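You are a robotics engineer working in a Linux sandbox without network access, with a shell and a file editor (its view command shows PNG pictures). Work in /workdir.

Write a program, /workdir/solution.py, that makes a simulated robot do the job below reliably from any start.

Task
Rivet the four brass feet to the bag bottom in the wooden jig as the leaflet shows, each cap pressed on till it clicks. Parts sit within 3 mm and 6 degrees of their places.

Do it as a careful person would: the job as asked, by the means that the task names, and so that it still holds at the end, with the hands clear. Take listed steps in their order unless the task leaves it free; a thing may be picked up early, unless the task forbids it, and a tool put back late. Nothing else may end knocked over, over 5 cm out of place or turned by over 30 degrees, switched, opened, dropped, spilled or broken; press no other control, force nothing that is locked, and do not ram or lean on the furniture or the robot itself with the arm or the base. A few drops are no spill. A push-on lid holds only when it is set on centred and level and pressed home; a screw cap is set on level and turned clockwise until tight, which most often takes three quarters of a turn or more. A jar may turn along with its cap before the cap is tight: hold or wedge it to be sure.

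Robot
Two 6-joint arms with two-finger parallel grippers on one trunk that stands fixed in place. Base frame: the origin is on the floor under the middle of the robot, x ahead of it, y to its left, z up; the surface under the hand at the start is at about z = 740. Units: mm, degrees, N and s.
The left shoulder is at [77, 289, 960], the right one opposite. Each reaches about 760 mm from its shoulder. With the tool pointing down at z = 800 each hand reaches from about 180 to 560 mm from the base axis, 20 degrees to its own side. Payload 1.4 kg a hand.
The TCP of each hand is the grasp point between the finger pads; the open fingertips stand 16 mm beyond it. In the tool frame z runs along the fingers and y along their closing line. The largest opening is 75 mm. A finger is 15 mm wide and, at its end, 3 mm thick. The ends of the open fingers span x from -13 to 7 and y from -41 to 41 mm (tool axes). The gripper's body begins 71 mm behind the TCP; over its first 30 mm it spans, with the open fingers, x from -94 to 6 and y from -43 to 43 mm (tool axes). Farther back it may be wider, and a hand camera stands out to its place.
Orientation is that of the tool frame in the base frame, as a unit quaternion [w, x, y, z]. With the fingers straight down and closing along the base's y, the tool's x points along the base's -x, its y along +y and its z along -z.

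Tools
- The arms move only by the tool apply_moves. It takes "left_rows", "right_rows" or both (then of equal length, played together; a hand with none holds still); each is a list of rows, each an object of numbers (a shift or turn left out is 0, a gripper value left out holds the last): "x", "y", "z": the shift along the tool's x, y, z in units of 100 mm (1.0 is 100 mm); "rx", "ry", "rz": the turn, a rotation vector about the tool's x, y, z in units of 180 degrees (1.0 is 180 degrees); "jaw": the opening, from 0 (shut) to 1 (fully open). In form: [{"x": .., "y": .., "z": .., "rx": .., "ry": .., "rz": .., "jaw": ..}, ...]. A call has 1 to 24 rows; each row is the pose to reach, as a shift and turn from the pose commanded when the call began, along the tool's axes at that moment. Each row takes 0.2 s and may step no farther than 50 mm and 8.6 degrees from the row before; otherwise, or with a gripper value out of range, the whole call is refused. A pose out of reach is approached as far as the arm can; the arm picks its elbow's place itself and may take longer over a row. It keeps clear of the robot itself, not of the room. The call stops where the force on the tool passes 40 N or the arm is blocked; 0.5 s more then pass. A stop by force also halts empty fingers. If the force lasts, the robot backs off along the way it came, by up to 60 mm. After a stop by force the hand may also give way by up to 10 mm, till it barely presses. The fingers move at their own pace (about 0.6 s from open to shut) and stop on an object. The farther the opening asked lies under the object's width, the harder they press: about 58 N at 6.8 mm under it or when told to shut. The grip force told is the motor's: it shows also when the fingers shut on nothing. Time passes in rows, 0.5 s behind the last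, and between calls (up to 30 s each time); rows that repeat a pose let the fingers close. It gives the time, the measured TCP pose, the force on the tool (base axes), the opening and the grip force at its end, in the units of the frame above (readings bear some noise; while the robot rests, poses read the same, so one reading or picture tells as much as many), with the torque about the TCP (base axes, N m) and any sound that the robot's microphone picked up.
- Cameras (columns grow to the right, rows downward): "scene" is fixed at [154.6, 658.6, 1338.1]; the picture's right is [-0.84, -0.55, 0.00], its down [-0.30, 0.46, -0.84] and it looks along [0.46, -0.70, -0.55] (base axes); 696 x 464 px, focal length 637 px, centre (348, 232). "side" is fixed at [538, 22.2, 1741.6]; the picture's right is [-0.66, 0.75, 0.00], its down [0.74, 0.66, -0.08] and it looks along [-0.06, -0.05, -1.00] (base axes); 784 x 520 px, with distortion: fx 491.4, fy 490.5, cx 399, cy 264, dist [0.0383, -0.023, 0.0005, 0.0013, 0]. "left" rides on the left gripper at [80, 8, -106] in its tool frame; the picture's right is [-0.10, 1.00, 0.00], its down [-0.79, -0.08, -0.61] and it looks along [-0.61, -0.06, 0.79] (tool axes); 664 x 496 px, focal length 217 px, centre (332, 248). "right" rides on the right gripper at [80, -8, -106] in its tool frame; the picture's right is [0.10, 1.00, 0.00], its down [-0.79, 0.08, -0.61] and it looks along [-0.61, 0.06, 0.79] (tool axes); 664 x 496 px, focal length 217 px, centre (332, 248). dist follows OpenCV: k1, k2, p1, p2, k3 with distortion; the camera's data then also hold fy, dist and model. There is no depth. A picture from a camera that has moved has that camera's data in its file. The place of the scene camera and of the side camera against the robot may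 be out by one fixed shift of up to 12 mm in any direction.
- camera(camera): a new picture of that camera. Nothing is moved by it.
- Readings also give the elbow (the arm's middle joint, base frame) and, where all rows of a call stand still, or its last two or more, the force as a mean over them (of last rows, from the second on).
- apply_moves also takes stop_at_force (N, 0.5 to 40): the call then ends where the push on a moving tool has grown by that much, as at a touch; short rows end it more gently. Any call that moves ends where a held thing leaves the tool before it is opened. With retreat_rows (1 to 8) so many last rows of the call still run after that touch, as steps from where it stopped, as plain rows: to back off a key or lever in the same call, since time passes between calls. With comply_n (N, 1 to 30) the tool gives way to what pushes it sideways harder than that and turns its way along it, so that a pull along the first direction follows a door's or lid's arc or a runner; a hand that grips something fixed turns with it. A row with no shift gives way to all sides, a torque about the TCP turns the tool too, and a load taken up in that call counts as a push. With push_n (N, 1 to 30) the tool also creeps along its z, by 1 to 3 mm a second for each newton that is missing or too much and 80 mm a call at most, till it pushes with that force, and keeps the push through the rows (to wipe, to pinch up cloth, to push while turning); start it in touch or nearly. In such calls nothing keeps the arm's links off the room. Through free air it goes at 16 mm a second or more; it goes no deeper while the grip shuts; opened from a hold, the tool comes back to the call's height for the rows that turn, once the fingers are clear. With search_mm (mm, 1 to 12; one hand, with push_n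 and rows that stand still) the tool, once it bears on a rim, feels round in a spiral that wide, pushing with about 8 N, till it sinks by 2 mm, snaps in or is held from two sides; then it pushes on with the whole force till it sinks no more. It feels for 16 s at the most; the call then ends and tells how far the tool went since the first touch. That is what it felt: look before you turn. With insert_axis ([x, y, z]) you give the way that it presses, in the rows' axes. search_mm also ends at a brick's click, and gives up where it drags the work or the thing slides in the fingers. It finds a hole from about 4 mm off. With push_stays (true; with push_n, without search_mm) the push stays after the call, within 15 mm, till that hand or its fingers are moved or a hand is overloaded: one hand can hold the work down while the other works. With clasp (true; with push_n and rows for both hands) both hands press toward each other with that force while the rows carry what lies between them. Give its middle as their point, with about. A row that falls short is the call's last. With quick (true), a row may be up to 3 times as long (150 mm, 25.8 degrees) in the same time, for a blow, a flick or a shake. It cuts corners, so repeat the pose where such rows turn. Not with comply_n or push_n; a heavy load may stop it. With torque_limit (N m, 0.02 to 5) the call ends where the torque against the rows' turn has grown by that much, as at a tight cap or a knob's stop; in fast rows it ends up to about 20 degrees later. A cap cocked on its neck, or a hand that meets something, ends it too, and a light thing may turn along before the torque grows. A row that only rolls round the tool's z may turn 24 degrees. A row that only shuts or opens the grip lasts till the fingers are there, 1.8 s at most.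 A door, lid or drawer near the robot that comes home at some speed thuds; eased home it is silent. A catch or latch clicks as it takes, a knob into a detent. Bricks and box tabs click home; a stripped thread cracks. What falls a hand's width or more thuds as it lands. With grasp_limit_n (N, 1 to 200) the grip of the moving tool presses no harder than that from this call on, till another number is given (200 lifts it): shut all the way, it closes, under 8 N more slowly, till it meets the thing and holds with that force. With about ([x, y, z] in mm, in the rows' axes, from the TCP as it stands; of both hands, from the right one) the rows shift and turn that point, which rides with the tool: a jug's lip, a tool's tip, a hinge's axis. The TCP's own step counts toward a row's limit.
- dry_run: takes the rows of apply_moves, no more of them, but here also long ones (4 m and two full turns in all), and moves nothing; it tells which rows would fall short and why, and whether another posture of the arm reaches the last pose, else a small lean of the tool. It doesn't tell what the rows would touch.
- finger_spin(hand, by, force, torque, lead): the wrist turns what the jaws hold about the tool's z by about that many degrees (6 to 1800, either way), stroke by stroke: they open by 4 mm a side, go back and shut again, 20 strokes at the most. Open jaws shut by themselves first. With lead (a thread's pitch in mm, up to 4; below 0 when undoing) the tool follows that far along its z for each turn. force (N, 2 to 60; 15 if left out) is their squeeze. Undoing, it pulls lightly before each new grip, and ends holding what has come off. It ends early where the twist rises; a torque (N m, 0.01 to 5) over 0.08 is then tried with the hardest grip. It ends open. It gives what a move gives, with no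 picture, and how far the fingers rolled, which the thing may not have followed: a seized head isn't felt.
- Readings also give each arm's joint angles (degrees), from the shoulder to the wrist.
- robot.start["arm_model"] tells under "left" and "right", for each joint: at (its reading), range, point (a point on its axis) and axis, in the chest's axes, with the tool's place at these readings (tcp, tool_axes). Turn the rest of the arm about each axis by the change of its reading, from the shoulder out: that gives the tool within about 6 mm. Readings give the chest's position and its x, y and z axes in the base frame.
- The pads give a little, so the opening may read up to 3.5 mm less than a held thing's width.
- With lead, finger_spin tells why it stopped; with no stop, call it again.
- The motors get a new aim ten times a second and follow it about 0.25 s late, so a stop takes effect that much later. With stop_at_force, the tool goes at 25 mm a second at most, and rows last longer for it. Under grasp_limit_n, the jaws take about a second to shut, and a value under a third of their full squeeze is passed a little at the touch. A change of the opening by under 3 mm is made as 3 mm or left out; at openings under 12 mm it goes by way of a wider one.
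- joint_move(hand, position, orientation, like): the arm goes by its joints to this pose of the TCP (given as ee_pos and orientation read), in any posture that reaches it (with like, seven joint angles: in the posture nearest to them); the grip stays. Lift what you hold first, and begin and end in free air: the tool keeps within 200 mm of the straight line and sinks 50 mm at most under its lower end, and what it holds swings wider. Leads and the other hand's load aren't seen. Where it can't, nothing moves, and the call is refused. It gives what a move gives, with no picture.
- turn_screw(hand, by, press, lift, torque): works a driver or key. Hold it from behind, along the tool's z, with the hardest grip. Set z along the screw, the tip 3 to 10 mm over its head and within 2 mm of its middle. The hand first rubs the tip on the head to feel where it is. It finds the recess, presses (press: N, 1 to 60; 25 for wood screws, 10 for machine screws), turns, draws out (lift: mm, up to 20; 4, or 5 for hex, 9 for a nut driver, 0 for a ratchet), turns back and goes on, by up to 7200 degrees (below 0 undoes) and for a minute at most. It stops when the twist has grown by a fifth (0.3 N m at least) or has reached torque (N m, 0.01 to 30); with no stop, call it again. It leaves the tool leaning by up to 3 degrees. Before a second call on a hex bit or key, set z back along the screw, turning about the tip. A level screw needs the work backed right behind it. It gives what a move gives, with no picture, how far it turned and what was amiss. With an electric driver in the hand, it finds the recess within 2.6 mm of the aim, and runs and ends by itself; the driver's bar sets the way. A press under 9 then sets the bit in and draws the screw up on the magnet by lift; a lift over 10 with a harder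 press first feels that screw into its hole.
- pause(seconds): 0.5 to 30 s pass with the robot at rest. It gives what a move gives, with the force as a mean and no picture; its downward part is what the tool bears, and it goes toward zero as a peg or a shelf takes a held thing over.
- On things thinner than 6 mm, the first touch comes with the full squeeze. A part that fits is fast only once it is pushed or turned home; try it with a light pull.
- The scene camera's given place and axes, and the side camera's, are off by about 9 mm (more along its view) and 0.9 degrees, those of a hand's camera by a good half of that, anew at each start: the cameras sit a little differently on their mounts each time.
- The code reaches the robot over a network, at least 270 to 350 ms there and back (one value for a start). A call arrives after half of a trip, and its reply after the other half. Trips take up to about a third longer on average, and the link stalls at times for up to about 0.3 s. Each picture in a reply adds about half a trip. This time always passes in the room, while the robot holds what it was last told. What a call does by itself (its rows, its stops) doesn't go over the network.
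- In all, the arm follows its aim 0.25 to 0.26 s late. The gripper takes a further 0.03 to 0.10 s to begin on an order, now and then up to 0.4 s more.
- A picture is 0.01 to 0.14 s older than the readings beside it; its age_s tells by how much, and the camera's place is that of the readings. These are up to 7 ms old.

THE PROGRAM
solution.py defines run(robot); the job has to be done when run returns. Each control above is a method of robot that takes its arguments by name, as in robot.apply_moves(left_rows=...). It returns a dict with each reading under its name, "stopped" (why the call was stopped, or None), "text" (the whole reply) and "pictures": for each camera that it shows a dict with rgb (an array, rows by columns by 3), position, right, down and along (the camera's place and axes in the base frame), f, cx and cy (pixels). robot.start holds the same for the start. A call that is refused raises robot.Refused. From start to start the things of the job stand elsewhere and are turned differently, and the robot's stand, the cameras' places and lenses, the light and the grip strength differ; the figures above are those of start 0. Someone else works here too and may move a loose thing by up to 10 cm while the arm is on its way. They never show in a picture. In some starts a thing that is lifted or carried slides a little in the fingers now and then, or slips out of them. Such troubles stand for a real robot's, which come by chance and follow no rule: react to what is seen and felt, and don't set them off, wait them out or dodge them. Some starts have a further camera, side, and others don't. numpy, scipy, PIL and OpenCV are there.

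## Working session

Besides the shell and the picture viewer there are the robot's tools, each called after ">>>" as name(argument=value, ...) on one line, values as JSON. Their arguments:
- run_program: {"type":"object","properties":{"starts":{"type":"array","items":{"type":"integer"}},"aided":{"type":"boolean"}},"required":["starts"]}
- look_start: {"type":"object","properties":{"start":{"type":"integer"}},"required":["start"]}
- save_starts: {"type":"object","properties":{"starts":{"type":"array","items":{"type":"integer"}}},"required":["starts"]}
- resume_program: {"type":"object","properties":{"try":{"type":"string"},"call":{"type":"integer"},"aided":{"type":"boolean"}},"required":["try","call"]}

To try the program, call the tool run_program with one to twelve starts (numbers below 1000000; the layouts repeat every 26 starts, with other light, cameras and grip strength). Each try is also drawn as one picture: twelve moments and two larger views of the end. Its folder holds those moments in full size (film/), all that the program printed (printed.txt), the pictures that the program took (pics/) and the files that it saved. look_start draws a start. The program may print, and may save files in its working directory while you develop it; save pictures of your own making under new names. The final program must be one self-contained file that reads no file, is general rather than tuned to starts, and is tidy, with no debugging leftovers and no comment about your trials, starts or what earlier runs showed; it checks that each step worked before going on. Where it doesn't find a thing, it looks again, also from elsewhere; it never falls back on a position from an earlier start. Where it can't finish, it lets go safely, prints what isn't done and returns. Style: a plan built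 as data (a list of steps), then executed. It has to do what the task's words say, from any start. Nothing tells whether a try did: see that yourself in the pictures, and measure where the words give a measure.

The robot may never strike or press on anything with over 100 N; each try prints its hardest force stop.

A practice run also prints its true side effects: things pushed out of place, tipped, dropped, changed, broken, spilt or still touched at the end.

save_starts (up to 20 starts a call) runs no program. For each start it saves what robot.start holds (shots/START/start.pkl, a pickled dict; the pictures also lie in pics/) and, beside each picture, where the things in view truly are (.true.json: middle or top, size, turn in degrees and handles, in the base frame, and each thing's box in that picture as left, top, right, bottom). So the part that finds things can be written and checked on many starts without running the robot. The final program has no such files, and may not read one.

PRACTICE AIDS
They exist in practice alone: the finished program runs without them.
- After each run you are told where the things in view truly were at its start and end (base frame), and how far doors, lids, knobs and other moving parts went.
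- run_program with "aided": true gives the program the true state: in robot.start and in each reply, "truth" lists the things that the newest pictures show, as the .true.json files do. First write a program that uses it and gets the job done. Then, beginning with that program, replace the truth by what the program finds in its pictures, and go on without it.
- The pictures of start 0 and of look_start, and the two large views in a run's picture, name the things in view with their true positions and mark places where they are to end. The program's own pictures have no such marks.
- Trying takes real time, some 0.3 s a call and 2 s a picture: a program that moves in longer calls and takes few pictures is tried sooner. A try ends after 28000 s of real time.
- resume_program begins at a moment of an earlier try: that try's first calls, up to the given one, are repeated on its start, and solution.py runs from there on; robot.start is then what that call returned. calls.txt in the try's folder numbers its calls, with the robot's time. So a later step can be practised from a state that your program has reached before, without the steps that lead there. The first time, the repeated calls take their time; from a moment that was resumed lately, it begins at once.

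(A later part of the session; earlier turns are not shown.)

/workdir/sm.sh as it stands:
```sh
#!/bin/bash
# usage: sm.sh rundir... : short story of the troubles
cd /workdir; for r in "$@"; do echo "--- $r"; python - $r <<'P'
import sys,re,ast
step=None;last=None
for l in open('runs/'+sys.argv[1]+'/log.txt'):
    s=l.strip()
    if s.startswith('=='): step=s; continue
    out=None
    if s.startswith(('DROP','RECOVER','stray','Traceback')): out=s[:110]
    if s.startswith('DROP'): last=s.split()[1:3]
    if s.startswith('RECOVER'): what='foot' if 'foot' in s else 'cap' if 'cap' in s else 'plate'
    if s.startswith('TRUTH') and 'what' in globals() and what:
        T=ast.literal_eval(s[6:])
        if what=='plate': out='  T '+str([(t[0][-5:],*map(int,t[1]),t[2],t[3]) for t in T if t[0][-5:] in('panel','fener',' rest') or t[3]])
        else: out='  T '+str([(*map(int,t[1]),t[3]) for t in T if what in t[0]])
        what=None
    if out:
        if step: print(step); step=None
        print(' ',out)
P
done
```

>>> run_program(starts=[10,11,15,16,17,18,19,20,21,22,23,24], aided=true)

```text
start 10: the program ran to its end; ended at 592 s after 330 calls; force stops 0; side effects: none; picture: runs/035_start10/film.png
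truly, at the start (base frame, mm): red bottom panel middle [557.0, -22.0, 755.0], turned -82.0 degrees; bottom stiffener middle [643.0, -10.0, 756.0], turned -82.0 degrees; brass bag foot middle [551.0, 157.0, 754.0], turned 104.0 degrees; brass bag foot middle [529.0, 221.0, 754.0], turned 104.0 degrees; brass bag foot middle [326.0, -24.0, 754.0], turned -116.0 degrees; brass bag foot middle [574.0, 199.0, 754.0], turned -27.0 degrees; rivet cap middle [516.0, 129.0, 746.0], turned -102.0 degrees; rivet cap middle [636.0, -207.0, 746.0], turned 41.0 degrees; rivet cap middle [561.0, -202.0, 746.0], turned 91.0 degrees; rivet cap middle [502.0, -315.0, 746.0], turned 142.0 degrees; black cord lock plunger middle [460.0, 337.0, 763.0], turned -90.0 degrees; panel rest middle [601.0, -16.0, 747.0], turned -82.0 degrees; teal cord lock plunger middle [520.0, 337.0, 763.0], turned -90.0 degrees; cord lock spring middle [460.0, 393.0, 755.0], turned -90.0 degrees; spring block middle [520.0, 365.0, 746.0], turned -90.0 degrees; cord lock spring middle [520.0, 393.0, 755.0], turned -90.0 degrees
truly, at the end (base frame, mm): red bottom panel middle [461.0, -19.0, 765.0], turned -90.0 degrees; bottom stiffener middle [459.0, -20.0, 769.0], turned -90.0 degrees; brass bag foot middle [444.0, -94.0, 764.0], turned 76.0 degrees; brass bag foot middle [476.0, 56.0, 764.0], turned 92.0 degrees; brass bag foot middle [476.0, -94.0, 764.0], turned -129.0 degrees; brass bag foot middle [444.0, 56.0, 764.0], turned -43.0 degrees; rivet cap middle [476.0, 55.0, 778.0], turned -111.0 degrees; rivet cap middle [444.0, 56.0, 777.0], turned 74.0 degrees; rivet cap middle [444.0, -94.0, 777.0], turned 105.0 degrees; rivet cap middle [476.0, -95.0, 778.0], turned 174.0 degrees; spring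 block middle [520.0, 365.0, 746.0], turned -90.0 degrees; barrel block middle [520.0, 755.0, 746.0], turned -90.0 degrees
All four feet are riveted.
calls 330 cpu 47

start 11: the program ran to its end; ended at 679 s after 367 calls; force stops 0; side effects: none; picture: runs/035_start11/film.png
truly, at the start (base frame, mm): red bottom panel middle [555.0, 39.0, 755.0], turned -87.0 degrees; bottom stiffener middle [642.0, 44.0, 756.0], turned -87.0 degrees; brass bag foot middle [502.0, 248.0, 754.0], turned 172.0 degrees; brass bag foot middle [485.0, 175.0, 754.0], turned -180.0 degrees; brass bag foot middle [372.0, 71.0, 754.0], turned 91.0 degrees; brass bag foot middle [649.0, 228.0, 754.0], turned -90.0 degrees; rivet cap middle [629.0, -209.0, 746.0], turned 106.0 degrees; rivet cap middle [484.0, -105.0, 746.0], turned -101.0 degrees; rivet cap middle [497.0, -181.0, 746.0], turned 119.0 degrees; rivet cap middle [382.0, 15.0, 746.0], turned 31.0 degrees; black cord lock plunger middle [460.0, 387.0, 763.0], turned -90.0 degrees; teal cord lock plunger middle [520.0, 387.0, 763.0], turned -90.0 degrees; panel rest middle [600.0, 41.0, 747.0], turned -87.0 degrees; cord lock spring middle [460.0, 443.0, 755.0], turned -90.0 degrees; spring block middle [520.0, 415.0, 746.0], turned -90.0 degrees; red cord lock plunger middle [580.0, 387.0, 763.0], turned -90.0 degrees
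truly, at the end (base frame, mm): red bottom panel middle [459.0, 30.0, 765.0], turned -90.0 degrees; bottom stiffener middle [460.0, 30.0, 769.0], turned -90.0 degrees; brass bag foot middle [476.0, 105.0, 764.0], turned 165.0 degrees; brass bag foot middle [475.0, -45.0, 764.0], turned 55.0 degrees; brass bag foot middle [444.0, 105.0, 764.0], turned -120.0 degrees; rivet cap middle [444.0, 105.0, 777.0], turned 136.0 degrees; rivet cap middle [444.0, -45.0, 778.0], turned -148.0 degrees; rivet cap middle [476.0, 105.0, 777.0], turned 148.0 degrees; rivet cap middle [475.0, -45.0, 777.0], turned 22.0 degrees; spring block middle [520.0, 415.0, 746.0], turned -90.0 degrees; red cord lock plunger middle [580.0, 387.0, 763.0], turned -90.0 degrees; cord lock spring middle [580.0, 443.0, 755.0], turned -90.0 degrees
stand foot 1 in its pocket: the foot is not where it was
All four feet are riveted.
calls 367 cpu 73

start 15: the program ran to its end; ended at 223 s after 110 calls; force stops 0; side effects: none; picture: runs/035_start15/film.png
truly, at the start (base frame, mm): red bottom panel middle [578.0, 79.0, 755.0], turned -93.0 degrees; bottom stiffener middle [665.0, 75.0, 756.0], turned -93.0 degrees; brass bag foot middle [595.0, 310.0, 754.0], turned 19.0 degrees; brass bag foot middle [302.0, 149.0, 754.0], turned 153.0 degrees; brass bag foot middle [559.0, 224.0, 754.0], turned 154.0 degrees; brass bag foot middle [592.0, 263.0, 754.0], turned -170.0 degrees; rivet cap middle [358.0, 4.0, 746.0], turned -29.0 degrees; rivet cap middle [319.0, 77.0, 746.0], turned 24.0 degrees; rivet cap middle [445.0, -246.0, 746.0], turned 90.0 degrees; rivet cap middle [377.0, 81.0, 746.0], turned 38.0 degrees; black cord lock plunger middle [460.0, 437.0, 763.0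], turned -90.0 degrees; teal cord lock plunger middle [520.0, 437.0, 763.0], turned -90.0 degrees; cord lock spring middle [460.0, 493.0, 755.0], turned -90.0 degrees; spring block middle [520.0, 465.0, 746.0], turned -90.0 degrees; red cord lock plunger middle [580.0, 437.0, 763.0], turned -90.0 degrees; cord lock spring middle [520.0, 493.0, 755.0], turned -90.0 degrees
truly, at the end (base frame, mm): red bottom panel middle [578.0, 79.0, 755.0], turned -93.0 degrees; bottom stiffener middle [665.0, 75.0, 756.0], turned -93.0 degrees; brass bag foot middle [595.0, 310.0, 754.0], turned 19.0 degrees; brass bag foot middle [266.0, 220.0, 754.0], turned 156.0 degrees; brass bag foot middle [559.0, 224.0, 754.0], turned 154.0 degrees; brass bag foot middle [592.0, 263.0, 754.0], turned -170.0 degrees; rivet cap middle [358.0, 4.0, 746.0], turned -29.0 degrees; rivet cap middle [319.0, 77.0, 746.0], turned 24.0 degrees; rivet cap middle [445.0, -246.0, 746.0], turned 90.0 degrees; rivet cap middle [377.0, 81.0, 746.0], turned 38.0 degrees; black cord lock plunger middle [460.0, 437.0, 763.0], turned -90.0 degrees; cord lock spring middle [460.0, 493.0, 755.0], turned -90.0 degrees; teal cord lock plunger middle [520.0, 437.0, 763.0], turned -90.0 degrees; cord lock spring middle [520.0, 493.0, 755.0], turned -90.0 degrees; spring block middle [520.0, 465.0, 746.0], turned -90.0 degrees; red cord lock plunger middle [580.0, 437.0, 763.0], turned -90.0 degrees
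stand foot 1 in its pocket: the foot is not where it was
stand foot 1 in its pocket: the fingers do not get to the foot
stand foot 1 in its pocket: the fingers do not get to the foot
stand foot 1 in its pocket: the fingers do not get to the foot
stand foot 1 in its pocket: the fingers do not get to the foot
stand foot 1 in its pocket: the fingers do not get to the foot
Not done: stand foot 1 in its pocket; stand foot 2 in its pocket; stand foot 3 in its pocket; stand foot 4 in its pocket; lay the red panel on the feet; lay the stiffener on the panel; put the panel rest back; press cap 1 on till it clicks; press cap 2 on till it clicks; press cap 3 on till it clicks; press cap 4 on till it clicks; see that the bottom lies flat in the jig
calls 110 cpu 42

start 16: the program ran to its end; ended at 680 s after 360 calls; force stops 0; side effects: none; picture: runs/035_start16/film.png
truly, at the start (base frame, mm): red bottom panel middle [574.0, -32.0, 755.0], turned -87.0 degrees; bottom stiffener middle [661.0, -28.0, 756.0], turned -87.0 degrees; brass bag foot middle [500.0, 135.0, 754.0], turned 20.0 degrees; brass bag foot middle [367.0, 16.0, 754.0], turned 135.0 degrees; brass bag foot middle [470.0, 199.0, 754.0], turned -101.0 degrees; brass bag foot middle [574.0, 237.0, 754.0], turned -8.0 degrees; rivet cap middle [478.0, -212.0, 746.0], turned -88.0 degrees; rivet cap middle [513.0, 79.0, 746.0], turned 119.0 degrees; rivet cap middle [621.0, -236.0, 746.0], turned -106.0 degrees; rivet cap middle [403.0, -180.0, 746.0], turned -56.0 degrees; cord lock spring middle [460.0, 393.0, 755.0], turned -90.0 degrees; black cord lock plunger middle [460.0, 337.0, 763.0], turned -90.0 degrees; cord lock spring middle [520.0, 393.0, 755.0], turned -90.0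 degrees; teal cord lock plunger middle [520.0, 337.0, 763.0], turned -90.0 degrees; spring block middle [520.0, 365.0, 746.0], turned -90.0 degrees; cord lock spring middle [580.0, 393.0, 755.0], turned -90.0 degrees
truly, at the end (base frame, mm): red bottom panel middle [461.0, -19.0, 765.0], turned -90.0 degrees; bottom stiffener middle [460.0, -20.0, 769.0], turned -90.0 degrees; brass bag foot middle [444.0, -95.0, 764.0], turned -3.0 degrees; brass bag foot middle [476.0, -95.0, 764.0], turned 120.0 degrees; brass bag foot middle [476.0, 56.0, 764.0], turned -113.0 degrees; brass bag foot middle [443.0, 55.0, 764.0], turned -38.0 degrees; rivet cap middle [444.0, -95.0, 777.0], turned -73.0 degrees; rivet cap middle [476.0, 56.0, 778.0], turned 88.0 degrees; rivet cap middle [444.0, 55.0, 778.0], turned -92.0 degrees; rivet cap middle [476.0, -95.0, 778.0], turned -41.0 degrees; cord lock spring middle [460.0, 393.0, 755.0], turned -90.0 degrees; black cord lock plunger middle [460.0, 337.0, 763.0], turned -90.0 degrees; cord lock spring middle [520.0, 393.0, 755.0], turned -90.0 degrees; teal cord lock plunger middle [520.0, 337.0, 763.0], turned -90.0 degrees; spring block middle [520.0, 365.0, 746.0], turned -90.0 degrees; cord lock spring middle [580.0, 393.0, 755.0], turned -90.0 degrees
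lay the stiffener on the panel: the stiffener is not where it was
press cap 4 on till it clicks: the cap is not where it was
All four feet are riveted.
calls 360 cpu 87

start 17: the program ran to its end; ended at 659 s after 365 calls; force stops 0; side effects: none; picture: runs/035_start17/film.png
truly, at the start (base frame, mm): red bottom panel middle [610.0, -120.0, 755.0], turned -90.0 degrees; bottom stiffener middle [697.0, -120.0, 756.0], turned -90.0 degrees; brass bag foot middle [454.0, -267.0, 754.0], turned 16.0 degrees; brass bag foot middle [355.0, -22.0, 754.0], turned -141.0 degrees; brass bag foot middle [457.0, 54.0, 754.0], turned 173.0 degrees; brass bag foot middle [351.0, 95.0, 754.0], turned -171.0 degrees; rivet cap middle [388.0, -194.0, 746.0], turned 142.0 degrees; rivet cap middle [597.0, -421.0, 746.0], turned -148.0 degrees; rivet cap middle [719.0, -347.0, 746.0], turned -85.0 degrees; rivet cap middle [534.0, 27.0, 746.0], turned 1.0 degrees; cord lock spring middle [510.0, 293.0, 755.0], turned -90.0 degrees; black cord lock plunger middle [510.0, 237.0, 763.0], turned -90.0 degrees; cord lock spring middle [570.0, 293.0, 755.0], turned -90.0 degrees; spring block middle [570.0, 265.0, 746.0], turned -90.0 degrees; teal cord lock plunger middle [570.0, 237.0, 763.0], turned -90.0 degrees; cord lock spring middle [630.0, 293.0, 755.0], turned -90.0 degrees
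truly, at the end (base frame, mm): red bottom panel middle [510.0, -120.0, 765.0], turned -91.0 degrees; bottom stiffener middle [510.0, -120.0, 769.0], turned -91.0 degrees; brass bag foot middle [525.0, -195.0, 764.0], turned 32.0 degrees; brass bag foot middle [526.0, -45.0, 764.0], turned -160.0 degrees; brass bag foot middle [494.0, -45.0, 764.0], turned 172.0 degrees; brass bag foot middle [494.0, -195.0, 764.0], turned 160.0 degrees; rivet cap middle [526.0, -195.0, 778.0], turned 144.0 degrees; rivet cap middle [527.0, -46.0, 778.0], turned -102.0 degrees; rivet cap middle [494.0, -45.0, 778.0], turned -52.0 degrees; rivet cap middle [494.0, -195.0, 777.0], turned -14.0 degrees; cord lock spring middle [510.0, 293.0, 755.0], turned -90.0 degrees; black cord lock plunger middle [510.0, 237.0, 763.0], turned -90.0 degrees; cord lock spring middle [570.0, 293.0, 755.0], turned -90.0 degrees; spring block middle [570.0, 265.0, 746.0], turned -90.0 degrees; teal cord lock plunger middle [570.0, 237.0, 763.0], turned -90.0 degrees; cord lock spring middle [630.0, 293.0, 755.0], turned -90.0 degrees
stand foot 4 in its pocket: the foot is not where it was
All four feet are riveted.
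calls 365 cpu 81

start 18: the program ran to its end; ended at 564 s after 318 calls; force stops 0; side effects: none; picture: runs/035_start18/film.png
truly, at the start (base frame, mm): red bottom panel middle [560.0, -20.0, 755.0], turned -90.0 degrees; bottom stiffener middle [647.0, -20.0, 756.0], turned -90.0 degrees; brass bag foot middle [494.0, 174.0, 754.0], turned -102.0 degrees; brass bag foot middle [540.0, 270.0, 754.0], turned 167.0 degrees; brass bag foot middle [395.0, 250.0, 754.0], turned -76.0 degrees; brass bag foot middle [562.0, 112.0, 754.0], turned -137.0 degrees; rivet cap middle [614.0, -166.0, 746.0], turned 100.0 degrees; rivet cap middle [380.0, -176.0, 746.0], turned 51.0 degrees; rivet cap middle [486.0, -253.0, 746.0], turned -28.0 degrees; rivet cap middle [359.0, -2.0, 746.0], turned 173.0 degrees; black cord lock plunger middle [460.0, 337.0, 763.0], turned -90.0 degrees; teal cord lock plunger middle [520.0, 337.0, 763.0], turned -90.0 degrees; panel rest middle [605.0, -20.0, 747.0], turned -90.0 degrees; cord lock spring middle [460.0, 393.0, 755.0], turned -90.0 degrees; spring block middle [520.0, 365.0, 746.0], turned -90.0 degrees; red cord lock plunger middle [580.0, 337.0, 763.0], turned -90.0 degrees
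truly, at the end (base frame, mm): red bottom panel middle [460.0, -20.0, 765.0], turned -90.0 degrees; bottom stiffener middle [459.0, -21.0, 769.0], turned -90.0 degrees; brass bag foot middle [476.0, -95.0, 764.0], turned -133.0 degrees; brass bag foot middle [444.0, -95.0, 764.0], turned 122.0 degrees; brass bag foot middle [476.0, 55.0, 764.0], turned -92.0 degrees; brass bag foot middle [444.0, 55.0, 764.0], turned -153.0 degrees; rivet cap middle [444.0, 55.0, 778.0], turned 128.0 degrees; rivet cap middle [476.0, -95.0, 778.0], turned 65.0 degrees; rivet cap middle [444.0, -95.0, 778.0], turned 1.0 degrees; rivet cap middle [476.0, 55.0, 777.0], turned -173.0 degrees; cord lock spring middle [460.0, 393.0, 755.0], turned -90.0 degrees; black cord lock plunger middle [460.0, 337.0, 763.0], turned -90.0 degrees; cord lock spring middle [520.0, 393.0, 755.0], turned -90.0 degrees; teal cord lock plunger middle [520.0, 337.0, 763.0], turned -90.0 degrees; spring block middle [520.0, 365.0, 746.0], turned -90.0 degrees; cord lock spring middle [580.0, 393.0, 755.0], turned -90.0 degrees
All four feet are riveted.
calls 318 cpu 54

start 19: the program ran to its end; ended at 687 s after 374 calls; force stops 0; side effects: none; picture: runs/035_start19/film.png
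truly, at the start (base frame, mm): red bottom panel middle [555.0, -34.0, 755.0], turned -92.0 degrees; bottom stiffener middle [642.0, -37.0, 756.0], turned -92.0 degrees; brass bag foot middle [542.0, 111.0, 754.0], turned -106.0 degrees; brass bag foot middle [301.0, 141.0, 754.0], turned 146.0 degrees; brass bag foot middle [628.0, 220.0, 754.0], turned -6.0 degrees; brass bag foot middle [582.0, 173.0, 754.0], turned 117.0 degrees; rivet cap middle [569.0, -207.0, 746.0], turned -2.0 degrees; rivet cap middle [581.0, -271.0, 746.0], turned -42.0 degrees; rivet cap middle [369.0, -44.0, 746.0], turned 103.0 degrees; rivet cap middle [519.0, -335.0, 746.0], turned 133.0 degrees; cord lock spring middle [460.0, 393.0, 755.0], turned -90.0 degrees; black cord lock plunger middle [460.0, 337.0, 763.0], turned -90.0 degrees; panel rest middle [600.0, -36.0, 747.0], turned -92.0 degrees; cord lock spring middle [520.0, 393.0, 755.0], turned -90.0 degrees; teal cord lock plunger middle [520.0, 337.0, 763.0], turned -90.0 degrees; spring block middle [520.0, 365.0, 746.0], turned -90.0 degrees
truly, at the end (base frame, mm): red bottom panel middle [460.0, -20.0, 765.0], turned -90.0 degrees; bottom stiffener middle [460.0, -20.0, 769.0], turned -90.0 degrees; brass bag foot middle [476.0, 55.0, 764.0], turned -116.0 degrees; brass bag foot middle [475.0, -95.0, 764.0], turned 121.0 degrees; brass bag foot middle [444.0, 55.0, 764.0], turned -32.0 degrees; brass bag foot middle [444.0, -95.0, 764.0], turned 91.0 degrees; rivet cap middle [444.0, -95.0, 777.0], turned 18.0 degrees; rivet cap middle [444.0, 54.0, 778.0], turned -7.0 degrees; rivet cap middle [475.0, -95.0, 778.0], turned 93.0 degrees; rivet cap middle [476.0, 55.0, 777.0], turned -177.0 degrees; cord lock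 spring middle [460.0, 393.0, 755.0], turned -90.0 degrees; black cord lock plunger middle [460.0, 337.0, 763.0], turned -90.0 degrees; cord lock spring middle [520.0, 393.0, 755.0], turned -90.0 degrees; teal cord lock plunger middle [520.0, 337.0, 763.0], turned -90.0 degrees; spring block middle [520.0, 365.0, 746.0], turned -90.0 degrees; cord lock spring middle [580.0, 393.0, 755.0], turned -90.0 degrees
lay the stiffener on the panel: the stiffener is not where it was
All four feet are riveted.
calls 374 cpu 78

start 20: the program ran to its end; ended at 562 s after 318 calls; force stops 0; side effects: none; picture: runs/035_start20/film.png
truly, at the start (base frame, mm): red bottom panel middle [557.0, -116.0, 755.0], turned -90.0 degrees; bottom stiffener middle [644.0, -116.0, 756.0], turned -90.0 degrees; brass bag foot middle [505.0, 39.0, 754.0], turned 29.0 degrees; brass bag foot middle [358.0, -171.0, 754.0], turned -86.0 degrees; brass bag foot middle [386.0, 47.0, 754.0], turned 86.0 degrees; brass bag foot middle [375.0, -213.0, 754.0], turned 76.0 degrees; rivet cap middle [301.0, -264.0, 746.0], turned -109.0 degrees; rivet cap middle [370.0, -124.0, 746.0], turned 96.0 degrees; rivet cap middle [543.0, -286.0, 746.0], turned 139.0 degrees; rivet cap middle [537.0, -329.0, 746.0], turned -108.0 degrees; black cord lock plunger middle [460.0, 237.0, 763.0], turned -90.0 degrees; panel rest middle [602.0, -116.0, 747.0], turned -90.0 degrees; teal cord lock plunger middle [520.0, 237.0, 763.0], turned -90.0 degrees; cord lock spring middle [460.0, 293.0, 755.0], turned -90.0 degrees; spring block middle [520.0, 265.0, 746.0], turned -90.0 degrees; cord lock spring middle [520.0, 293.0, 755.0], turned -90.0 degrees
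truly, at the end (base frame, mm): red bottom panel middle [460.0, -119.0, 765.0], turned 90.0 degrees; bottom stiffener middle [460.0, -120.0, 769.0], turned 90.0 degrees; brass bag foot middle [444.0, -45.0, 764.0], turned 10.0 degrees; brass bag foot middle [476.0, -195.0, 764.0], turned -89.0 degrees; brass bag foot middle [476.0, -45.0, 764.0], turned 87.0 degrees; rivet cap middle [476.0, -195.0, 778.0], turned -97.0 degrees; rivet cap middle [476.0, -45.0, 778.0], turned 93.0 degrees; rivet cap middle [444.0, -45.0, 778.0], turned 165.0 degrees; rivet cap middle [445.0, -195.0, 777.0], turned -97.0 degrees; cord lock spring middle [460.0, 293.0, 755.0], turned -90.0 degrees; black cord lock plunger middle [460.0, 237.0, 763.0], turned -90.0 degrees; cord lock spring middle [520.0, 293.0, 755.0], turned -90.0 degrees; spring block middle [520.0, 265.0, 746.0], turned -90.0 degrees; teal cord lock plunger middle [520.0, 237.0, 763.0], turned -90.0 degrees; cord lock spring middle [580.0, 293.0, 755.0], turned -90.0 degrees; red cord lock plunger middle [580.0, 237.0, 763.0], turned -90.0 degrees
All four feet are riveted.
calls 318 cpu 48

start 21: the program ran to its end; ended at 589 s after 324 calls; force stops 0; side effects: none; picture: runs/035_start21/film.png
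truly, at the start (base frame, mm): red bottom panel middle [560.0, -70.0, 755.0], turned -90.0 degrees; bottom stiffener middle [647.0, -70.0, 756.0], turned -90.0 degrees; brass bag foot middle [521.0, 127.0, 754.0], turned -107.0 degrees; brass bag foot middle [635.0, 143.0, 754.0], turned 164.0 degrees; brass bag foot middle [487.0, -214.0, 754.0], turned 0.0 degrees; brass bag foot middle [506.0, 67.0, 754.0], turned -15.0 degrees; rivet cap middle [338.0, -313.0, 746.0], turned -13.0 degrees; rivet cap middle [443.0, -308.0, 746.0], turned -37.0 degrees; rivet cap middle [343.0, -72.0, 746.0], turned 37.0 degrees; rivet cap middle [603.0, -390.0, 746.0], turned -74.0 degrees; black cord lock plunger middle [460.0, 287.0, 763.0], turned -90.0 degrees; teal cord lock plunger middle [520.0, 287.0, 763.0], turned -90.0 degrees; cord lock spring middle [460.0, 343.0, 755.0], turned -90.0 degrees; spring block middle [520.0, 315.0, 746.0], turned -90.0 degrees; red cord lock plunger middle [580.0, 287.0, 763.0], turned -90.0 degrees; panel rest middle [605.0, -70.0, 747.0], turned -90.0 degrees
truly, at the end (base frame, mm): red bottom panel middle [459.0, -71.0, 765.0], turned 90.0 degrees; bottom stiffener middle [460.0, -71.0, 769.0], turned 90.0 degrees; brass bag foot middle [444.0, -145.0, 764.0], turned -133.0 degrees; brass bag foot middle [444.0, 4.0, 764.0], turned 129.0 degrees; brass bag foot middle [476.0, -145.0, 764.0], turned 11.0 degrees; brass bag foot middle [476.0, 5.0, 764.0], turned -19.0 degrees; rivet cap middle [476.0, -145.0, 778.0], turned -1.0 degrees; rivet cap middle [444.0, -145.0, 778.0], turned -25.0 degrees; rivet cap middle [476.0, 4.0, 778.0], turned 33.0 degrees; rivet cap middle [444.0, 5.0, 778.0], turned -32.0 degrees; black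 cord lock plunger middle [460.0, 287.0, 763.0], turned -90.0 degrees; cord lock spring middle [520.0, 343.0, 755.0], turned -90.0 degrees; teal cord lock plunger middle [520.0, 287.0, 763.0], turned -90.0 degrees; spring block middle [520.0, 315.0, 746.0], turned -90.0 degrees; cord lock spring middle [580.0, 343.0, 755.0], turned -90.0 degrees; red cord lock plunger middle [580.0, 287.0, 763.0], turned -90.0 degrees
stand foot 2 in its pocket: the foot is not where it was
All four feet are riveted.
calls 324 cpu 64

start 22: the program ran to its end; ended at 583 s after 328 calls; force stops 0; side effects: none; picture: runs/035_start22/film.png
truly, at the start (base frame, mm): red bottom panel middle [561.0, -11.0, 755.0], turned -94.0 degrees; bottom stiffener middle [648.0, -18.0, 756.0], turned -94.0 degrees; brass bag foot middle [423.0, 167.0, 754.0], turned 98.0 degrees; brass bag foot middle [682.0, 163.0, 754.0], turned 1.0 degrees; brass bag foot middle [626.0, 270.0, 754.0], turned -165.0 degrees; brass bag foot middle [278.0, 102.0, 754.0], turned -66.0 degrees; rivet cap middle [535.0, -193.0, 746.0], turned -174.0 degrees; rivet cap middle [357.0, -107.0, 746.0], turned 159.0 degrees; rivet cap middle [486.0, -351.0, 746.0], turned -98.0 degrees; rivet cap middle [673.0, -136.0, 746.0], turned 88.0 degrees; cord lock spring middle [460.0, 393.0, 755.0], turned -90.0 degrees; black cord lock plunger middle [460.0, 337.0, 763.0], turned -90.0 degrees; cord lock spring middle [520.0, 393.0, 755.0], turned -90.0 degrees; teal cord lock plunger middle [520.0, 337.0, 763.0], turned -90.0 degrees; spring block middle [520.0, 365.0, 746.0], turned -90.0 degrees; cord lock spring middle [580.0, 393.0, 755.0], turned -90.0 degrees
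truly, at the end (base frame, mm): red bottom panel middle [459.0, -19.0, 765.0], turned -90.0 degrees; bottom stiffener middle [460.0, -20.0, 769.0], turned -90.0 degrees; brass bag foot middle [476.0, 56.0, 764.0], turned 81.0 degrees; brass bag foot middle [444.0, 56.0, 764.0], turned -13.0 degrees; brass bag foot middle [444.0, -95.0, 764.0], turned 150.0 degrees; brass bag foot middle [476.0, -95.0, 764.0], turned -97.0 degrees; rivet cap middle [444.0, -95.0, 778.0], turned -159.0 degrees; rivet cap middle [476.0, -94.0, 778.0], turned 159.0 degrees; rivet cap middle [476.0, 56.0, 778.0], turned -37.0 degrees; rivet cap middle [445.0, 56.0, 778.0], turned 118.0 degrees; cord lock spring middle [460.0, 393.0, 755.0], turned -90.0 degrees; black cord lock plunger middle [460.0, 337.0, 763.0], turned -90.0 degrees; cord lock spring middle [520.0, 393.0, 755.0], turned -90.0 degrees; teal cord lock plunger middle [520.0, 337.0, 763.0], turned -90.0 degrees; spring block middle [520.0, 365.0, 746.0], turned -90.0 degrees; cord lock spring middle [580.0, 393.0, 755.0], turned -90.0 degrees
All four feet are riveted.
calls 328 cpu 49

start 23: the program ran to its end; ended at 772 s after 413 calls; force stops 0; side effects: none; picture: runs/035_start23/film.png
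truly, at the start (base frame, mm): red bottom panel middle [606.0, -6.0, 755.0], turned -91.0 degrees; bottom stiffener middle [693.0, -7.0, 756.0], turned -91.0 degrees; brass bag foot middle [396.0, 224.0, 754.0], turned -84.0 degrees; brass bag foot middle [568.0, 139.0, 754.0], turned -126.0 degrees; brass bag foot middle [649.0, 198.0, 754.0], turned 68.0 degrees; brass bag foot middle [395.0, 26.0, 754.0], turned 143.0 degrees; rivet cap middle [575.0, -215.0, 746.0], turned 41.0 degrees; rivet cap middle [410.0, -141.0, 746.0], turned -136.0 degrees; rivet cap middle [550.0, -174.0, 746.0], turned 172.0 degrees; rivet cap middle [339.0, -173.0, 746.0], turned -138.0 degrees; black cord lock plunger middle [510.0, 337.0, 763.0], turned -90.0 degrees; teal cord lock plunger middle [570.0, 337.0, 763.0], turned -90.0 degrees; cord lock spring middle [510.0, 393.0, 755.0], turned -90.0 degrees; spring block middle [570.0, 365.0, 746.0], turned -90.0 degrees; cord lock spring middle [570.0, 393.0, 755.0], turned -90.0 degrees; red cord lock plunger middle [630.0, 337.0, 763.0], turned -90.0 degrees
truly, at the end (base frame, mm): red bottom panel middle [511.0, -19.0, 765.0], turned -90.0 degrees; bottom stiffener middle [510.0, -20.0, 769.0], turned -90.0 degrees; brass bag foot middle [526.0, 55.0, 764.0], turned -101.0 degrees; brass bag foot middle [495.0, -95.0, 764.0], turned -155.0 degrees; brass bag foot middle [494.0, 56.0, 764.0], turned 40.0 degrees; brass bag foot middle [527.0, -95.0, 764.0], turned 130.0 degrees; rivet cap middle [494.0, 56.0, 777.0], turned 72.0 degrees; rivet cap middle [526.0, -95.0, 778.0], turned -136.0 degrees; rivet cap middle [495.0, -95.0, 777.0], turned -173.0 degrees; rivet cap middle [526.0, 55.0, 778.0], turned -108.0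 degrees; black cord lock plunger middle [510.0, 337.0, 763.0], turned -90.0 degrees; teal cord lock plunger middle [570.0, 337.0, 763.0], turned -90.0 degrees; spring block middle [570.0, 365.0, 746.0], turned -90.0 degrees; red cord lock plunger middle [630.0, 337.0, 763.0], turned -90.0 degrees
press cap 1 on till it clicks: the cap is not where it was
All four feet are riveted.
calls 413 cpu 102

start 24: the program ran to its end; ended at 696 s after 355 calls; force stops 0; side effects: none; picture: runs/035_start24/film.png
truly, at the start (base frame, mm): red bottom panel middle [560.0, -20.0, 755.0], turned -90.0 degrees; bottom stiffener middle [647.0, -20.0, 756.0], turned -90.0 degrees; brass bag foot middle [457.0, 211.0, 754.0], turned 138.0 degrees; brass bag foot middle [367.0, -118.0, 754.0], turned 154.0 degrees; brass bag foot middle [388.0, 63.0, 754.0], turned 98.0 degrees; brass bag foot middle [546.0, 150.0, 754.0], turned 27.0 degrees; rivet cap middle [291.0, -212.0, 746.0], turned 18.0 degrees; rivet cap middle [511.0, -98.0, 746.0], turned 154.0 degrees; rivet cap middle [533.0, -157.0, 746.0], turned -44.0 degrees; rivet cap middle [359.0, -18.0, 746.0], turned 119.0 degrees; cord lock spring middle [460.0, 393.0, 755.0], turned -90.0 degrees; black cord lock plunger middle [460.0, 337.0, 763.0], turned -90.0 degrees; cord lock spring middle [520.0, 393.0, 755.0], turned -90.0 degrees; teal cord lock plunger middle [520.0, 337.0, 763.0], turned -90.0 degrees; spring block middle [520.0, 365.0, 746.0], turned -90.0 degrees; panel rest middle [605.0, -20.0, 747.0], turned -90.0 degrees
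truly, at the end (base frame, mm): red bottom panel middle [459.0, -19.0, 765.0], turned -90.0 degrees; bottom stiffener middle [459.0, -20.0, 769.0], turned -90.0 degrees; brass bag foot middle [475.0, 56.0, 764.0], turned 127.0 degrees; brass bag foot middle [476.0, -95.0, 764.0], turned 158.0 degrees; brass bag foot middle [444.0, -95.0, 764.0], turned 98.0 degrees; brass bag foot middle [444.0, 56.0, 764.0], turned 14.0 degrees; rivet cap middle [476.0, -95.0, 778.0], turned 21.0 degrees; rivet cap middle [444.0, 56.0, 778.0], turned -159.0 degrees; rivet cap middle [444.0, -95.0, 777.0], turned -28.0 degrees; rivet cap middle [475.0, 56.0, 778.0], turned 136.0 degrees; cord lock spring middle [460.0, 393.0, 755.0], turned -90.0 degrees; black cord lock plunger middle [460.0, 337.0, 763.0], turned -90.0 degrees; cord lock spring middle [520.0, 393.0, 755.0], turned -90.0 degrees; teal cord lock plunger middle [520.0, 337.0, 763.0], turned -90.0 degrees; spring block middle [520.0, 365.0, 746.0], turned -90.0 degrees; cord lock spring middle [580.0, 393.0, 755.0], turned -90.0 degrees
stand foot 2 in its pocket: the foot is not where it was
All four feet are riveted.
calls 355 cpu 82
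```

```bash
cd /workdir; grep -n "" runs/035_start15/log.txt | sed -n '72,150p' | grep -v "cam \|TRUTH" | cut -c1-200
```

```text
72:== stand foot 1 in its pocket #36
73: standing [([546.0, 228.0, 740.0], 0), ([576.0, 271.0, 740.0], 0), ([576.0, 318.0, 740.0], 0), ([295.0, 135.0, 740.0], 0)]
74: TAKE left foot at [295. 135. 740.] cost 2.0 lean15 roll0 yaw-30 grip [ 6.5  0.  34.6] q [ 31.  18. 136.  11.  88.   1.]
76:  look #39 anchored
77:    fit foot [296.  134.7 740. ] d[ 0.99  0.2  -0.   -0.   -0.   -0.  ] share 0.90 n49
78:  glide #40 t97 F[-1.  1. -0.] w25.8 g0 to [293.7 136.1 789.1] err [-0.37  0.24 -0.17  0.09 -0.18 -0.12]
79:  look #41 
80:    fit foot [297.4 135.4 740. ] d[1.4 0.7 0.  0.  0.  0. ] share 0.00 n52
81:  glide #42 t100 F[ 0. -0. -0.] w25.8 g0 to [293.7 136.1 834.1] err [ 0.05  0.36 -0.61  0.12 -0.13 -0.17]
83:  look #43 anchored
84:    fit foot [293.9 136.1 740. ] d[-2.1  1.4  0.   0.   0.   0. ] share 0.00 n48
85:  !! take Lost('the foot is not where it was')
86: RECOVER #43 Lost('the foot is not where it was')
87:  CALL #45 t103 F[0. 1. 1.] w25.8 g0 {'position': [298.5, 150.6, 852.3]} [] [298.0, 151.0, 852.2]
88:  CALL #46 t104 F[-1. -0.  0.] w75.0 g0 {'position': [258.8, -422.4, 932.5]} [] [258.8, -422.0, 932.2]
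91: look #48 anchored
93: look #50 anchored
95: look #52 anchored
97: look #54 anchored
98: stray (array([254.7, 202.4, 740. ]), array([-0.,  0.,  1.]), 0)
99: standing [([546.0, 228.0, 740.0], 0), ([576.0, 271.0, 740.0], 0), ([576.0, 318.0, 740.0], 0), ([255.0, 202.0, 740.0], 0)]
100: TAKE left foot at [255. 202. 740.] cost 2.0 lean15 roll-0 yaw-15 grip [ 6.5  0.  34.6] q [ 20.   8. 151.   7.  89.   5.]
102:  look #56 anchored
103:    fit foot [254.4 203.  740. ] d[-0.35  0.61 -0.   -0.   -0.    0.  ] share 0.90 n48
104:  glide #57 t145 F[-1.  0. -0.] w25.8 g0 to [251.8 203.7 789.1] err [ 1.34 -1.   -0.54 -0.13 -0.04 -0.03]
105:  look #58 
106:    fit foot [254.  203.1 740. ] d[-0.4   0.16 -0.   -0.   -0.    0.01] share 0.86 n50
107:  CALL #59 t147 F[ 0. -0.  1.] w25.8 g0 {} ["left hand out of reach, approached as far as the arm can: row 2 (row 2: the arm would meet the robot's body; short by 4.0 mm and 0.0 degrees)"] [263.6,
108:  glide #59 t147 F[ 0. -0.  1.] w25.8 g0 to [251.4 203.8 775.1] err [ 1.08 -0.84  8.07 -0.12  0.08 -0.06]
109:  glide #60 t148 F[1. 0. 0.] w25.8 g0 to [251.4 203.8 775.1] err [-0.77 -0.2   6.57 -0.12  0.08 -0.07]
110:  glide #61 t150 F[-0. -1.  1.] w25.8 g0 to [251.4 203.8 775.1] err [-2.4   0.35  6.55  0.04  0.76 -0.07]
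111:  glide #62 t151 F[-0.  0.  0.] w25.8 g0 to [251.4 203.8 775.1] err [-3.25  1.11  6.67  0.4   0.84 -0.08]
112:  !! take Trouble('the fingers do not get to the foot')
113: RECOVER #62 Trouble('the fingers do not get to the foot')
114:  CALL #64 t154 F[-0.  0. -2.] w25.8 g0 {'position': [258.7, 221.9, 806.7]} [] [258.7, 221.9, 806.7]
115:  CALL #65 t155 F[0. 0. 0.] w75.0 g0 {'position': [258.8, -422.0, 932.2]} [] [258.7, -422.6, 932.2]
117: standing [([546.0, 228.0, 740.0], 0), ([576.0, 271.0, 740.0], 0), ([576.0, 318.0, 740.0], 0), ([254.0, 203.0, 740.0], 0)]
118: TAKE left foot at [254. 203. 740.] cost 2.0 lean15 roll-0 yaw-15 grip [ 6.5  0.  34.6] q [ 20.   7. 151.   7.  89.   5.]
120:  look #67 anchored
121:    fit foot [254.1 202.3 740. ] d[ 0.12 -0.86 -0.   -0.   -0.    0.  ] share 0.86 n49
122:  glide #68 t161 F[ 0. -1. -1.] w25.8 g0 to [251.5 203.  789.1] err [-3.85  1.47 -3.74  0.29  0.97  0.11]
123:  look #69 
124:    fit foot [253.7 202.6 740. ] d[-0.41  0.37 -0.   -0.   -0.    0.01] share 0.87 n52
125:  CALL #70 t163 F[ 0. -0.  0.] w25.8 g0 {} ["left hand out of reach, approached as far as the arm can: row 2 (row 2: the arm would meet the robot's body; short by 5.0 mm and 0.0 degrees)"] [256.8,
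126:  glide #70 t163 F[ 0. -0.  0.] w25.8 g0 to [251.1 203.3 775.1] err [-5.24  1.71  5.08  0.38  0.96  0.26]
127:  glide #71 t164 F[0. 0. 0.] w25.8 g0 to [251.1 203.3 775.1] err [-7.36  2.15  4.04  0.56  1.87  0.26]
128:  glide #72 t166 F[ 1.  0. -0.] w25.8 g0 to [251.1 203.3 775.1] err [-9.27  3.09  3.26  0.94  2.07  0.09]
129:  glide #73 t168 F[-0.  0. -0.] w25.8 g0 to [251.1 203.3 775.1] err [-8.54  2.61  2.84  0.61  1.96 -0.03]
130:  !! take Trouble('the fingers do not get to the foot')
131: RECOVER #73 Trouble('the fingers do not get to the foot')
132:  CALL #75 t170 F[-1.  0. -0.] w25.8 g0 {'position': [248.9, 224.7, 800.6]} [] [249.0, 224.9, 800.7]
133:  CALL #76 t172 F[-1. -0. -0.] w75.0 g0 {'position': [258.7, -422.6, 932.2]} [] [258.6, -422.6, 932.2]
135: standing [([546.0, 228.0, 740.0], 0), ([576.0, 271.0, 740.0], 0), ([576.0, 318.0, 740.0], 0), ([254.0, 203.0, 740.0], 0)]
136: TAKE left foot at [254. 203. 740.] cost 2.0 lean15 roll-0 yaw-15 grip [ 6.5  0.  34.6] q [ 20.   7. 151.   7.  89.   5.]
138:  look #78 anchored
139:    fit foot [254.5 202.8 740. ] d[ 0.84  0.12 -0.   -0.   -0.    0.  ] share 0.90 n49
140:  glide #79 t178 F[ 0.  0. -0.] w25.8 g0 to [252.  203.4 789.1] err [-3.16  2.17 -6.68  0.19  0.87 -0.04]
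141:  look #80 
142:    fit foot [253.3 203.  740. ] d[-1.25  0.21 -0.   -0.   -0.    0.  ] share 0.87 n52
143:  CALL #81 t179 F[ 0. -0.  1.] w25.8 g0 {} ["left hand out of reach, approached as far as the arm can: row 2 (row 2: the arm would meet the robot's body; short by 7.0 mm and 0.0 degrees)"] [257.6,
144:  glide #81 t179 F[ 0. -0.  1.] w25.8 g0 to [250.7 203.7 775.1] err [-4.31  2.77  4.72  0.57  1.42 -0.01]
145:  glide #82 t181 F[-0.  0.  1.] w25.8 g0 to [250.7 203.7 775.1] err [-6.04  2.89  3.99  0.5   1.88 -0.06]
146:  glide #83 t182 F[ 1. -0.  1.] w25.8 g0 to [250.7 203.7 775.1] err [-8.4   3.47  3.07  0.51  2.23  0.03]
147:  glide #84 t184 F[-1.  0.  0.] w25.8 g0 to [250.7 203.7 775.1] err [-10.84   3.55   2.36   0.68   2.67  -0.09]
148:  !! take Trouble('the fingers do not get to the foot')
149: RECOVER #84 Trouble('the fingers do not get to the foot')
150:  CALL #86 t187 F[-1.  0. -1.] w25.8 g0 {'position': [247.4, 225.7, 802.2]} [] [247.2, 225.6, 802.0]
```

```bash
cd /workdir; ./sm.sh 035_start{11,16,17,19,21,23,24}; grep -h "CALL.*stopped" runs/035_*/log.txt | cut -c1-200
```

```text
--- 035_start11
== stand foot 1 in its pocket #35
  RECOVER #39 Lost('the foot is not where it was')
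    T [(502, 248, 754, 0), (485, 175, 754, 0), (360, 130, 754, 0), (649, 228, 754, 0)]
  stray (array([361.4, 121.7, 740. ]), array([-0.,  0.,  1.]), 0)
--- 035_start16
== lay the stiffener on the panel #152
  RECOVER #182 Lost('the stiffener is not where it was')
    T [('panel', 461, -19, 765, -90.0, 0), ('fener', 545, 95, 756, -62.0, 0), (' rest', 546, 138, 747, -46.0, 0)]
== press cap 4 on till it clicks #315
  RECOVER #319 Lost('the cap is not where it was')
    T [(444, -95, 777, 0), (476, 56, 778, 0), (609, -171, 746, 0), (476, -95, 778, 0)]
  stray (array([ 632.4, -203.5,  740. ]), array([ 0., -0.,  1.]), 0)
--- 035_start17
== stand foot 4 in its pocket #105
  RECOVER #111 Lost('the foot is not where it was')
    T [(526, -194, 764, 0), (526, -45, 764, 0), (434, -23, 754, 0), (494, -195, 764, 0)]
  stray (array([433.4, -35.3, 740. ]), array([-0.,  0.,  1.]), 0)
--- 035_start19
== lay the stiffener on the panel #162
  RECOVER #188 Lost('the stiffener is not where it was')
    T [('panel', 460, -19, 765, -90.0, 0), ('fener', 531, 114, 756, -55.0, 0), (' rest', 533, 151, 747, -37.0, 0)]
--- 035_start21
== stand foot 2 in its pocket #58
  RECOVER #65 Lost('the foot is not where it was')
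    T [(571, 112, 754, 0), (635, 143, 754, 0), (476, -145, 764, 0), (506, 67, 754, 0)]
  stray (array([586.8, 117.3, 740. ]), array([-0.,  0.,  1.]), 0)
--- 035_start23
== press cap 1 on till it clicks #274
  RECOVER #279 Lost('the cap is not where it was')
    T [(575, -215, 746, 0), (410, -141, 746, 0), (550, -174, 746, 0), (338, -115, 746, 0)]
  stray (array([ 351.8, -141.3,  740. ]), array([0., 0., 1.]), 0)
--- 035_start24
== stand foot 2 in its pocket #58
  RECOVER #63 Lost('the foot is not where it was')
    T [(457, 211, 754, 0), (476, -95, 764, 0), (400, 5, 754, 0), (546, 150, 754, 0)]
  stray (array([397. ,  -6.7, 740. ]), array([-0.,  0.,  1.]), 0)
  CALL #182 t338 F[-3.  1.  0.] w21.0 g0 {} ['stopped in row 7 (left hand): the held thing left the tool; the commanded pose is now the measured one'] [510.7, 32.1, 827.1]
  CALL #188 t341 F[ 2. -1. -0.] w32.7 g0 {} ['stopped in row 6 (left hand): the held thing left the tool; the commanded pose is now the measured one'] [515.0, 81.2, 819.9]
```

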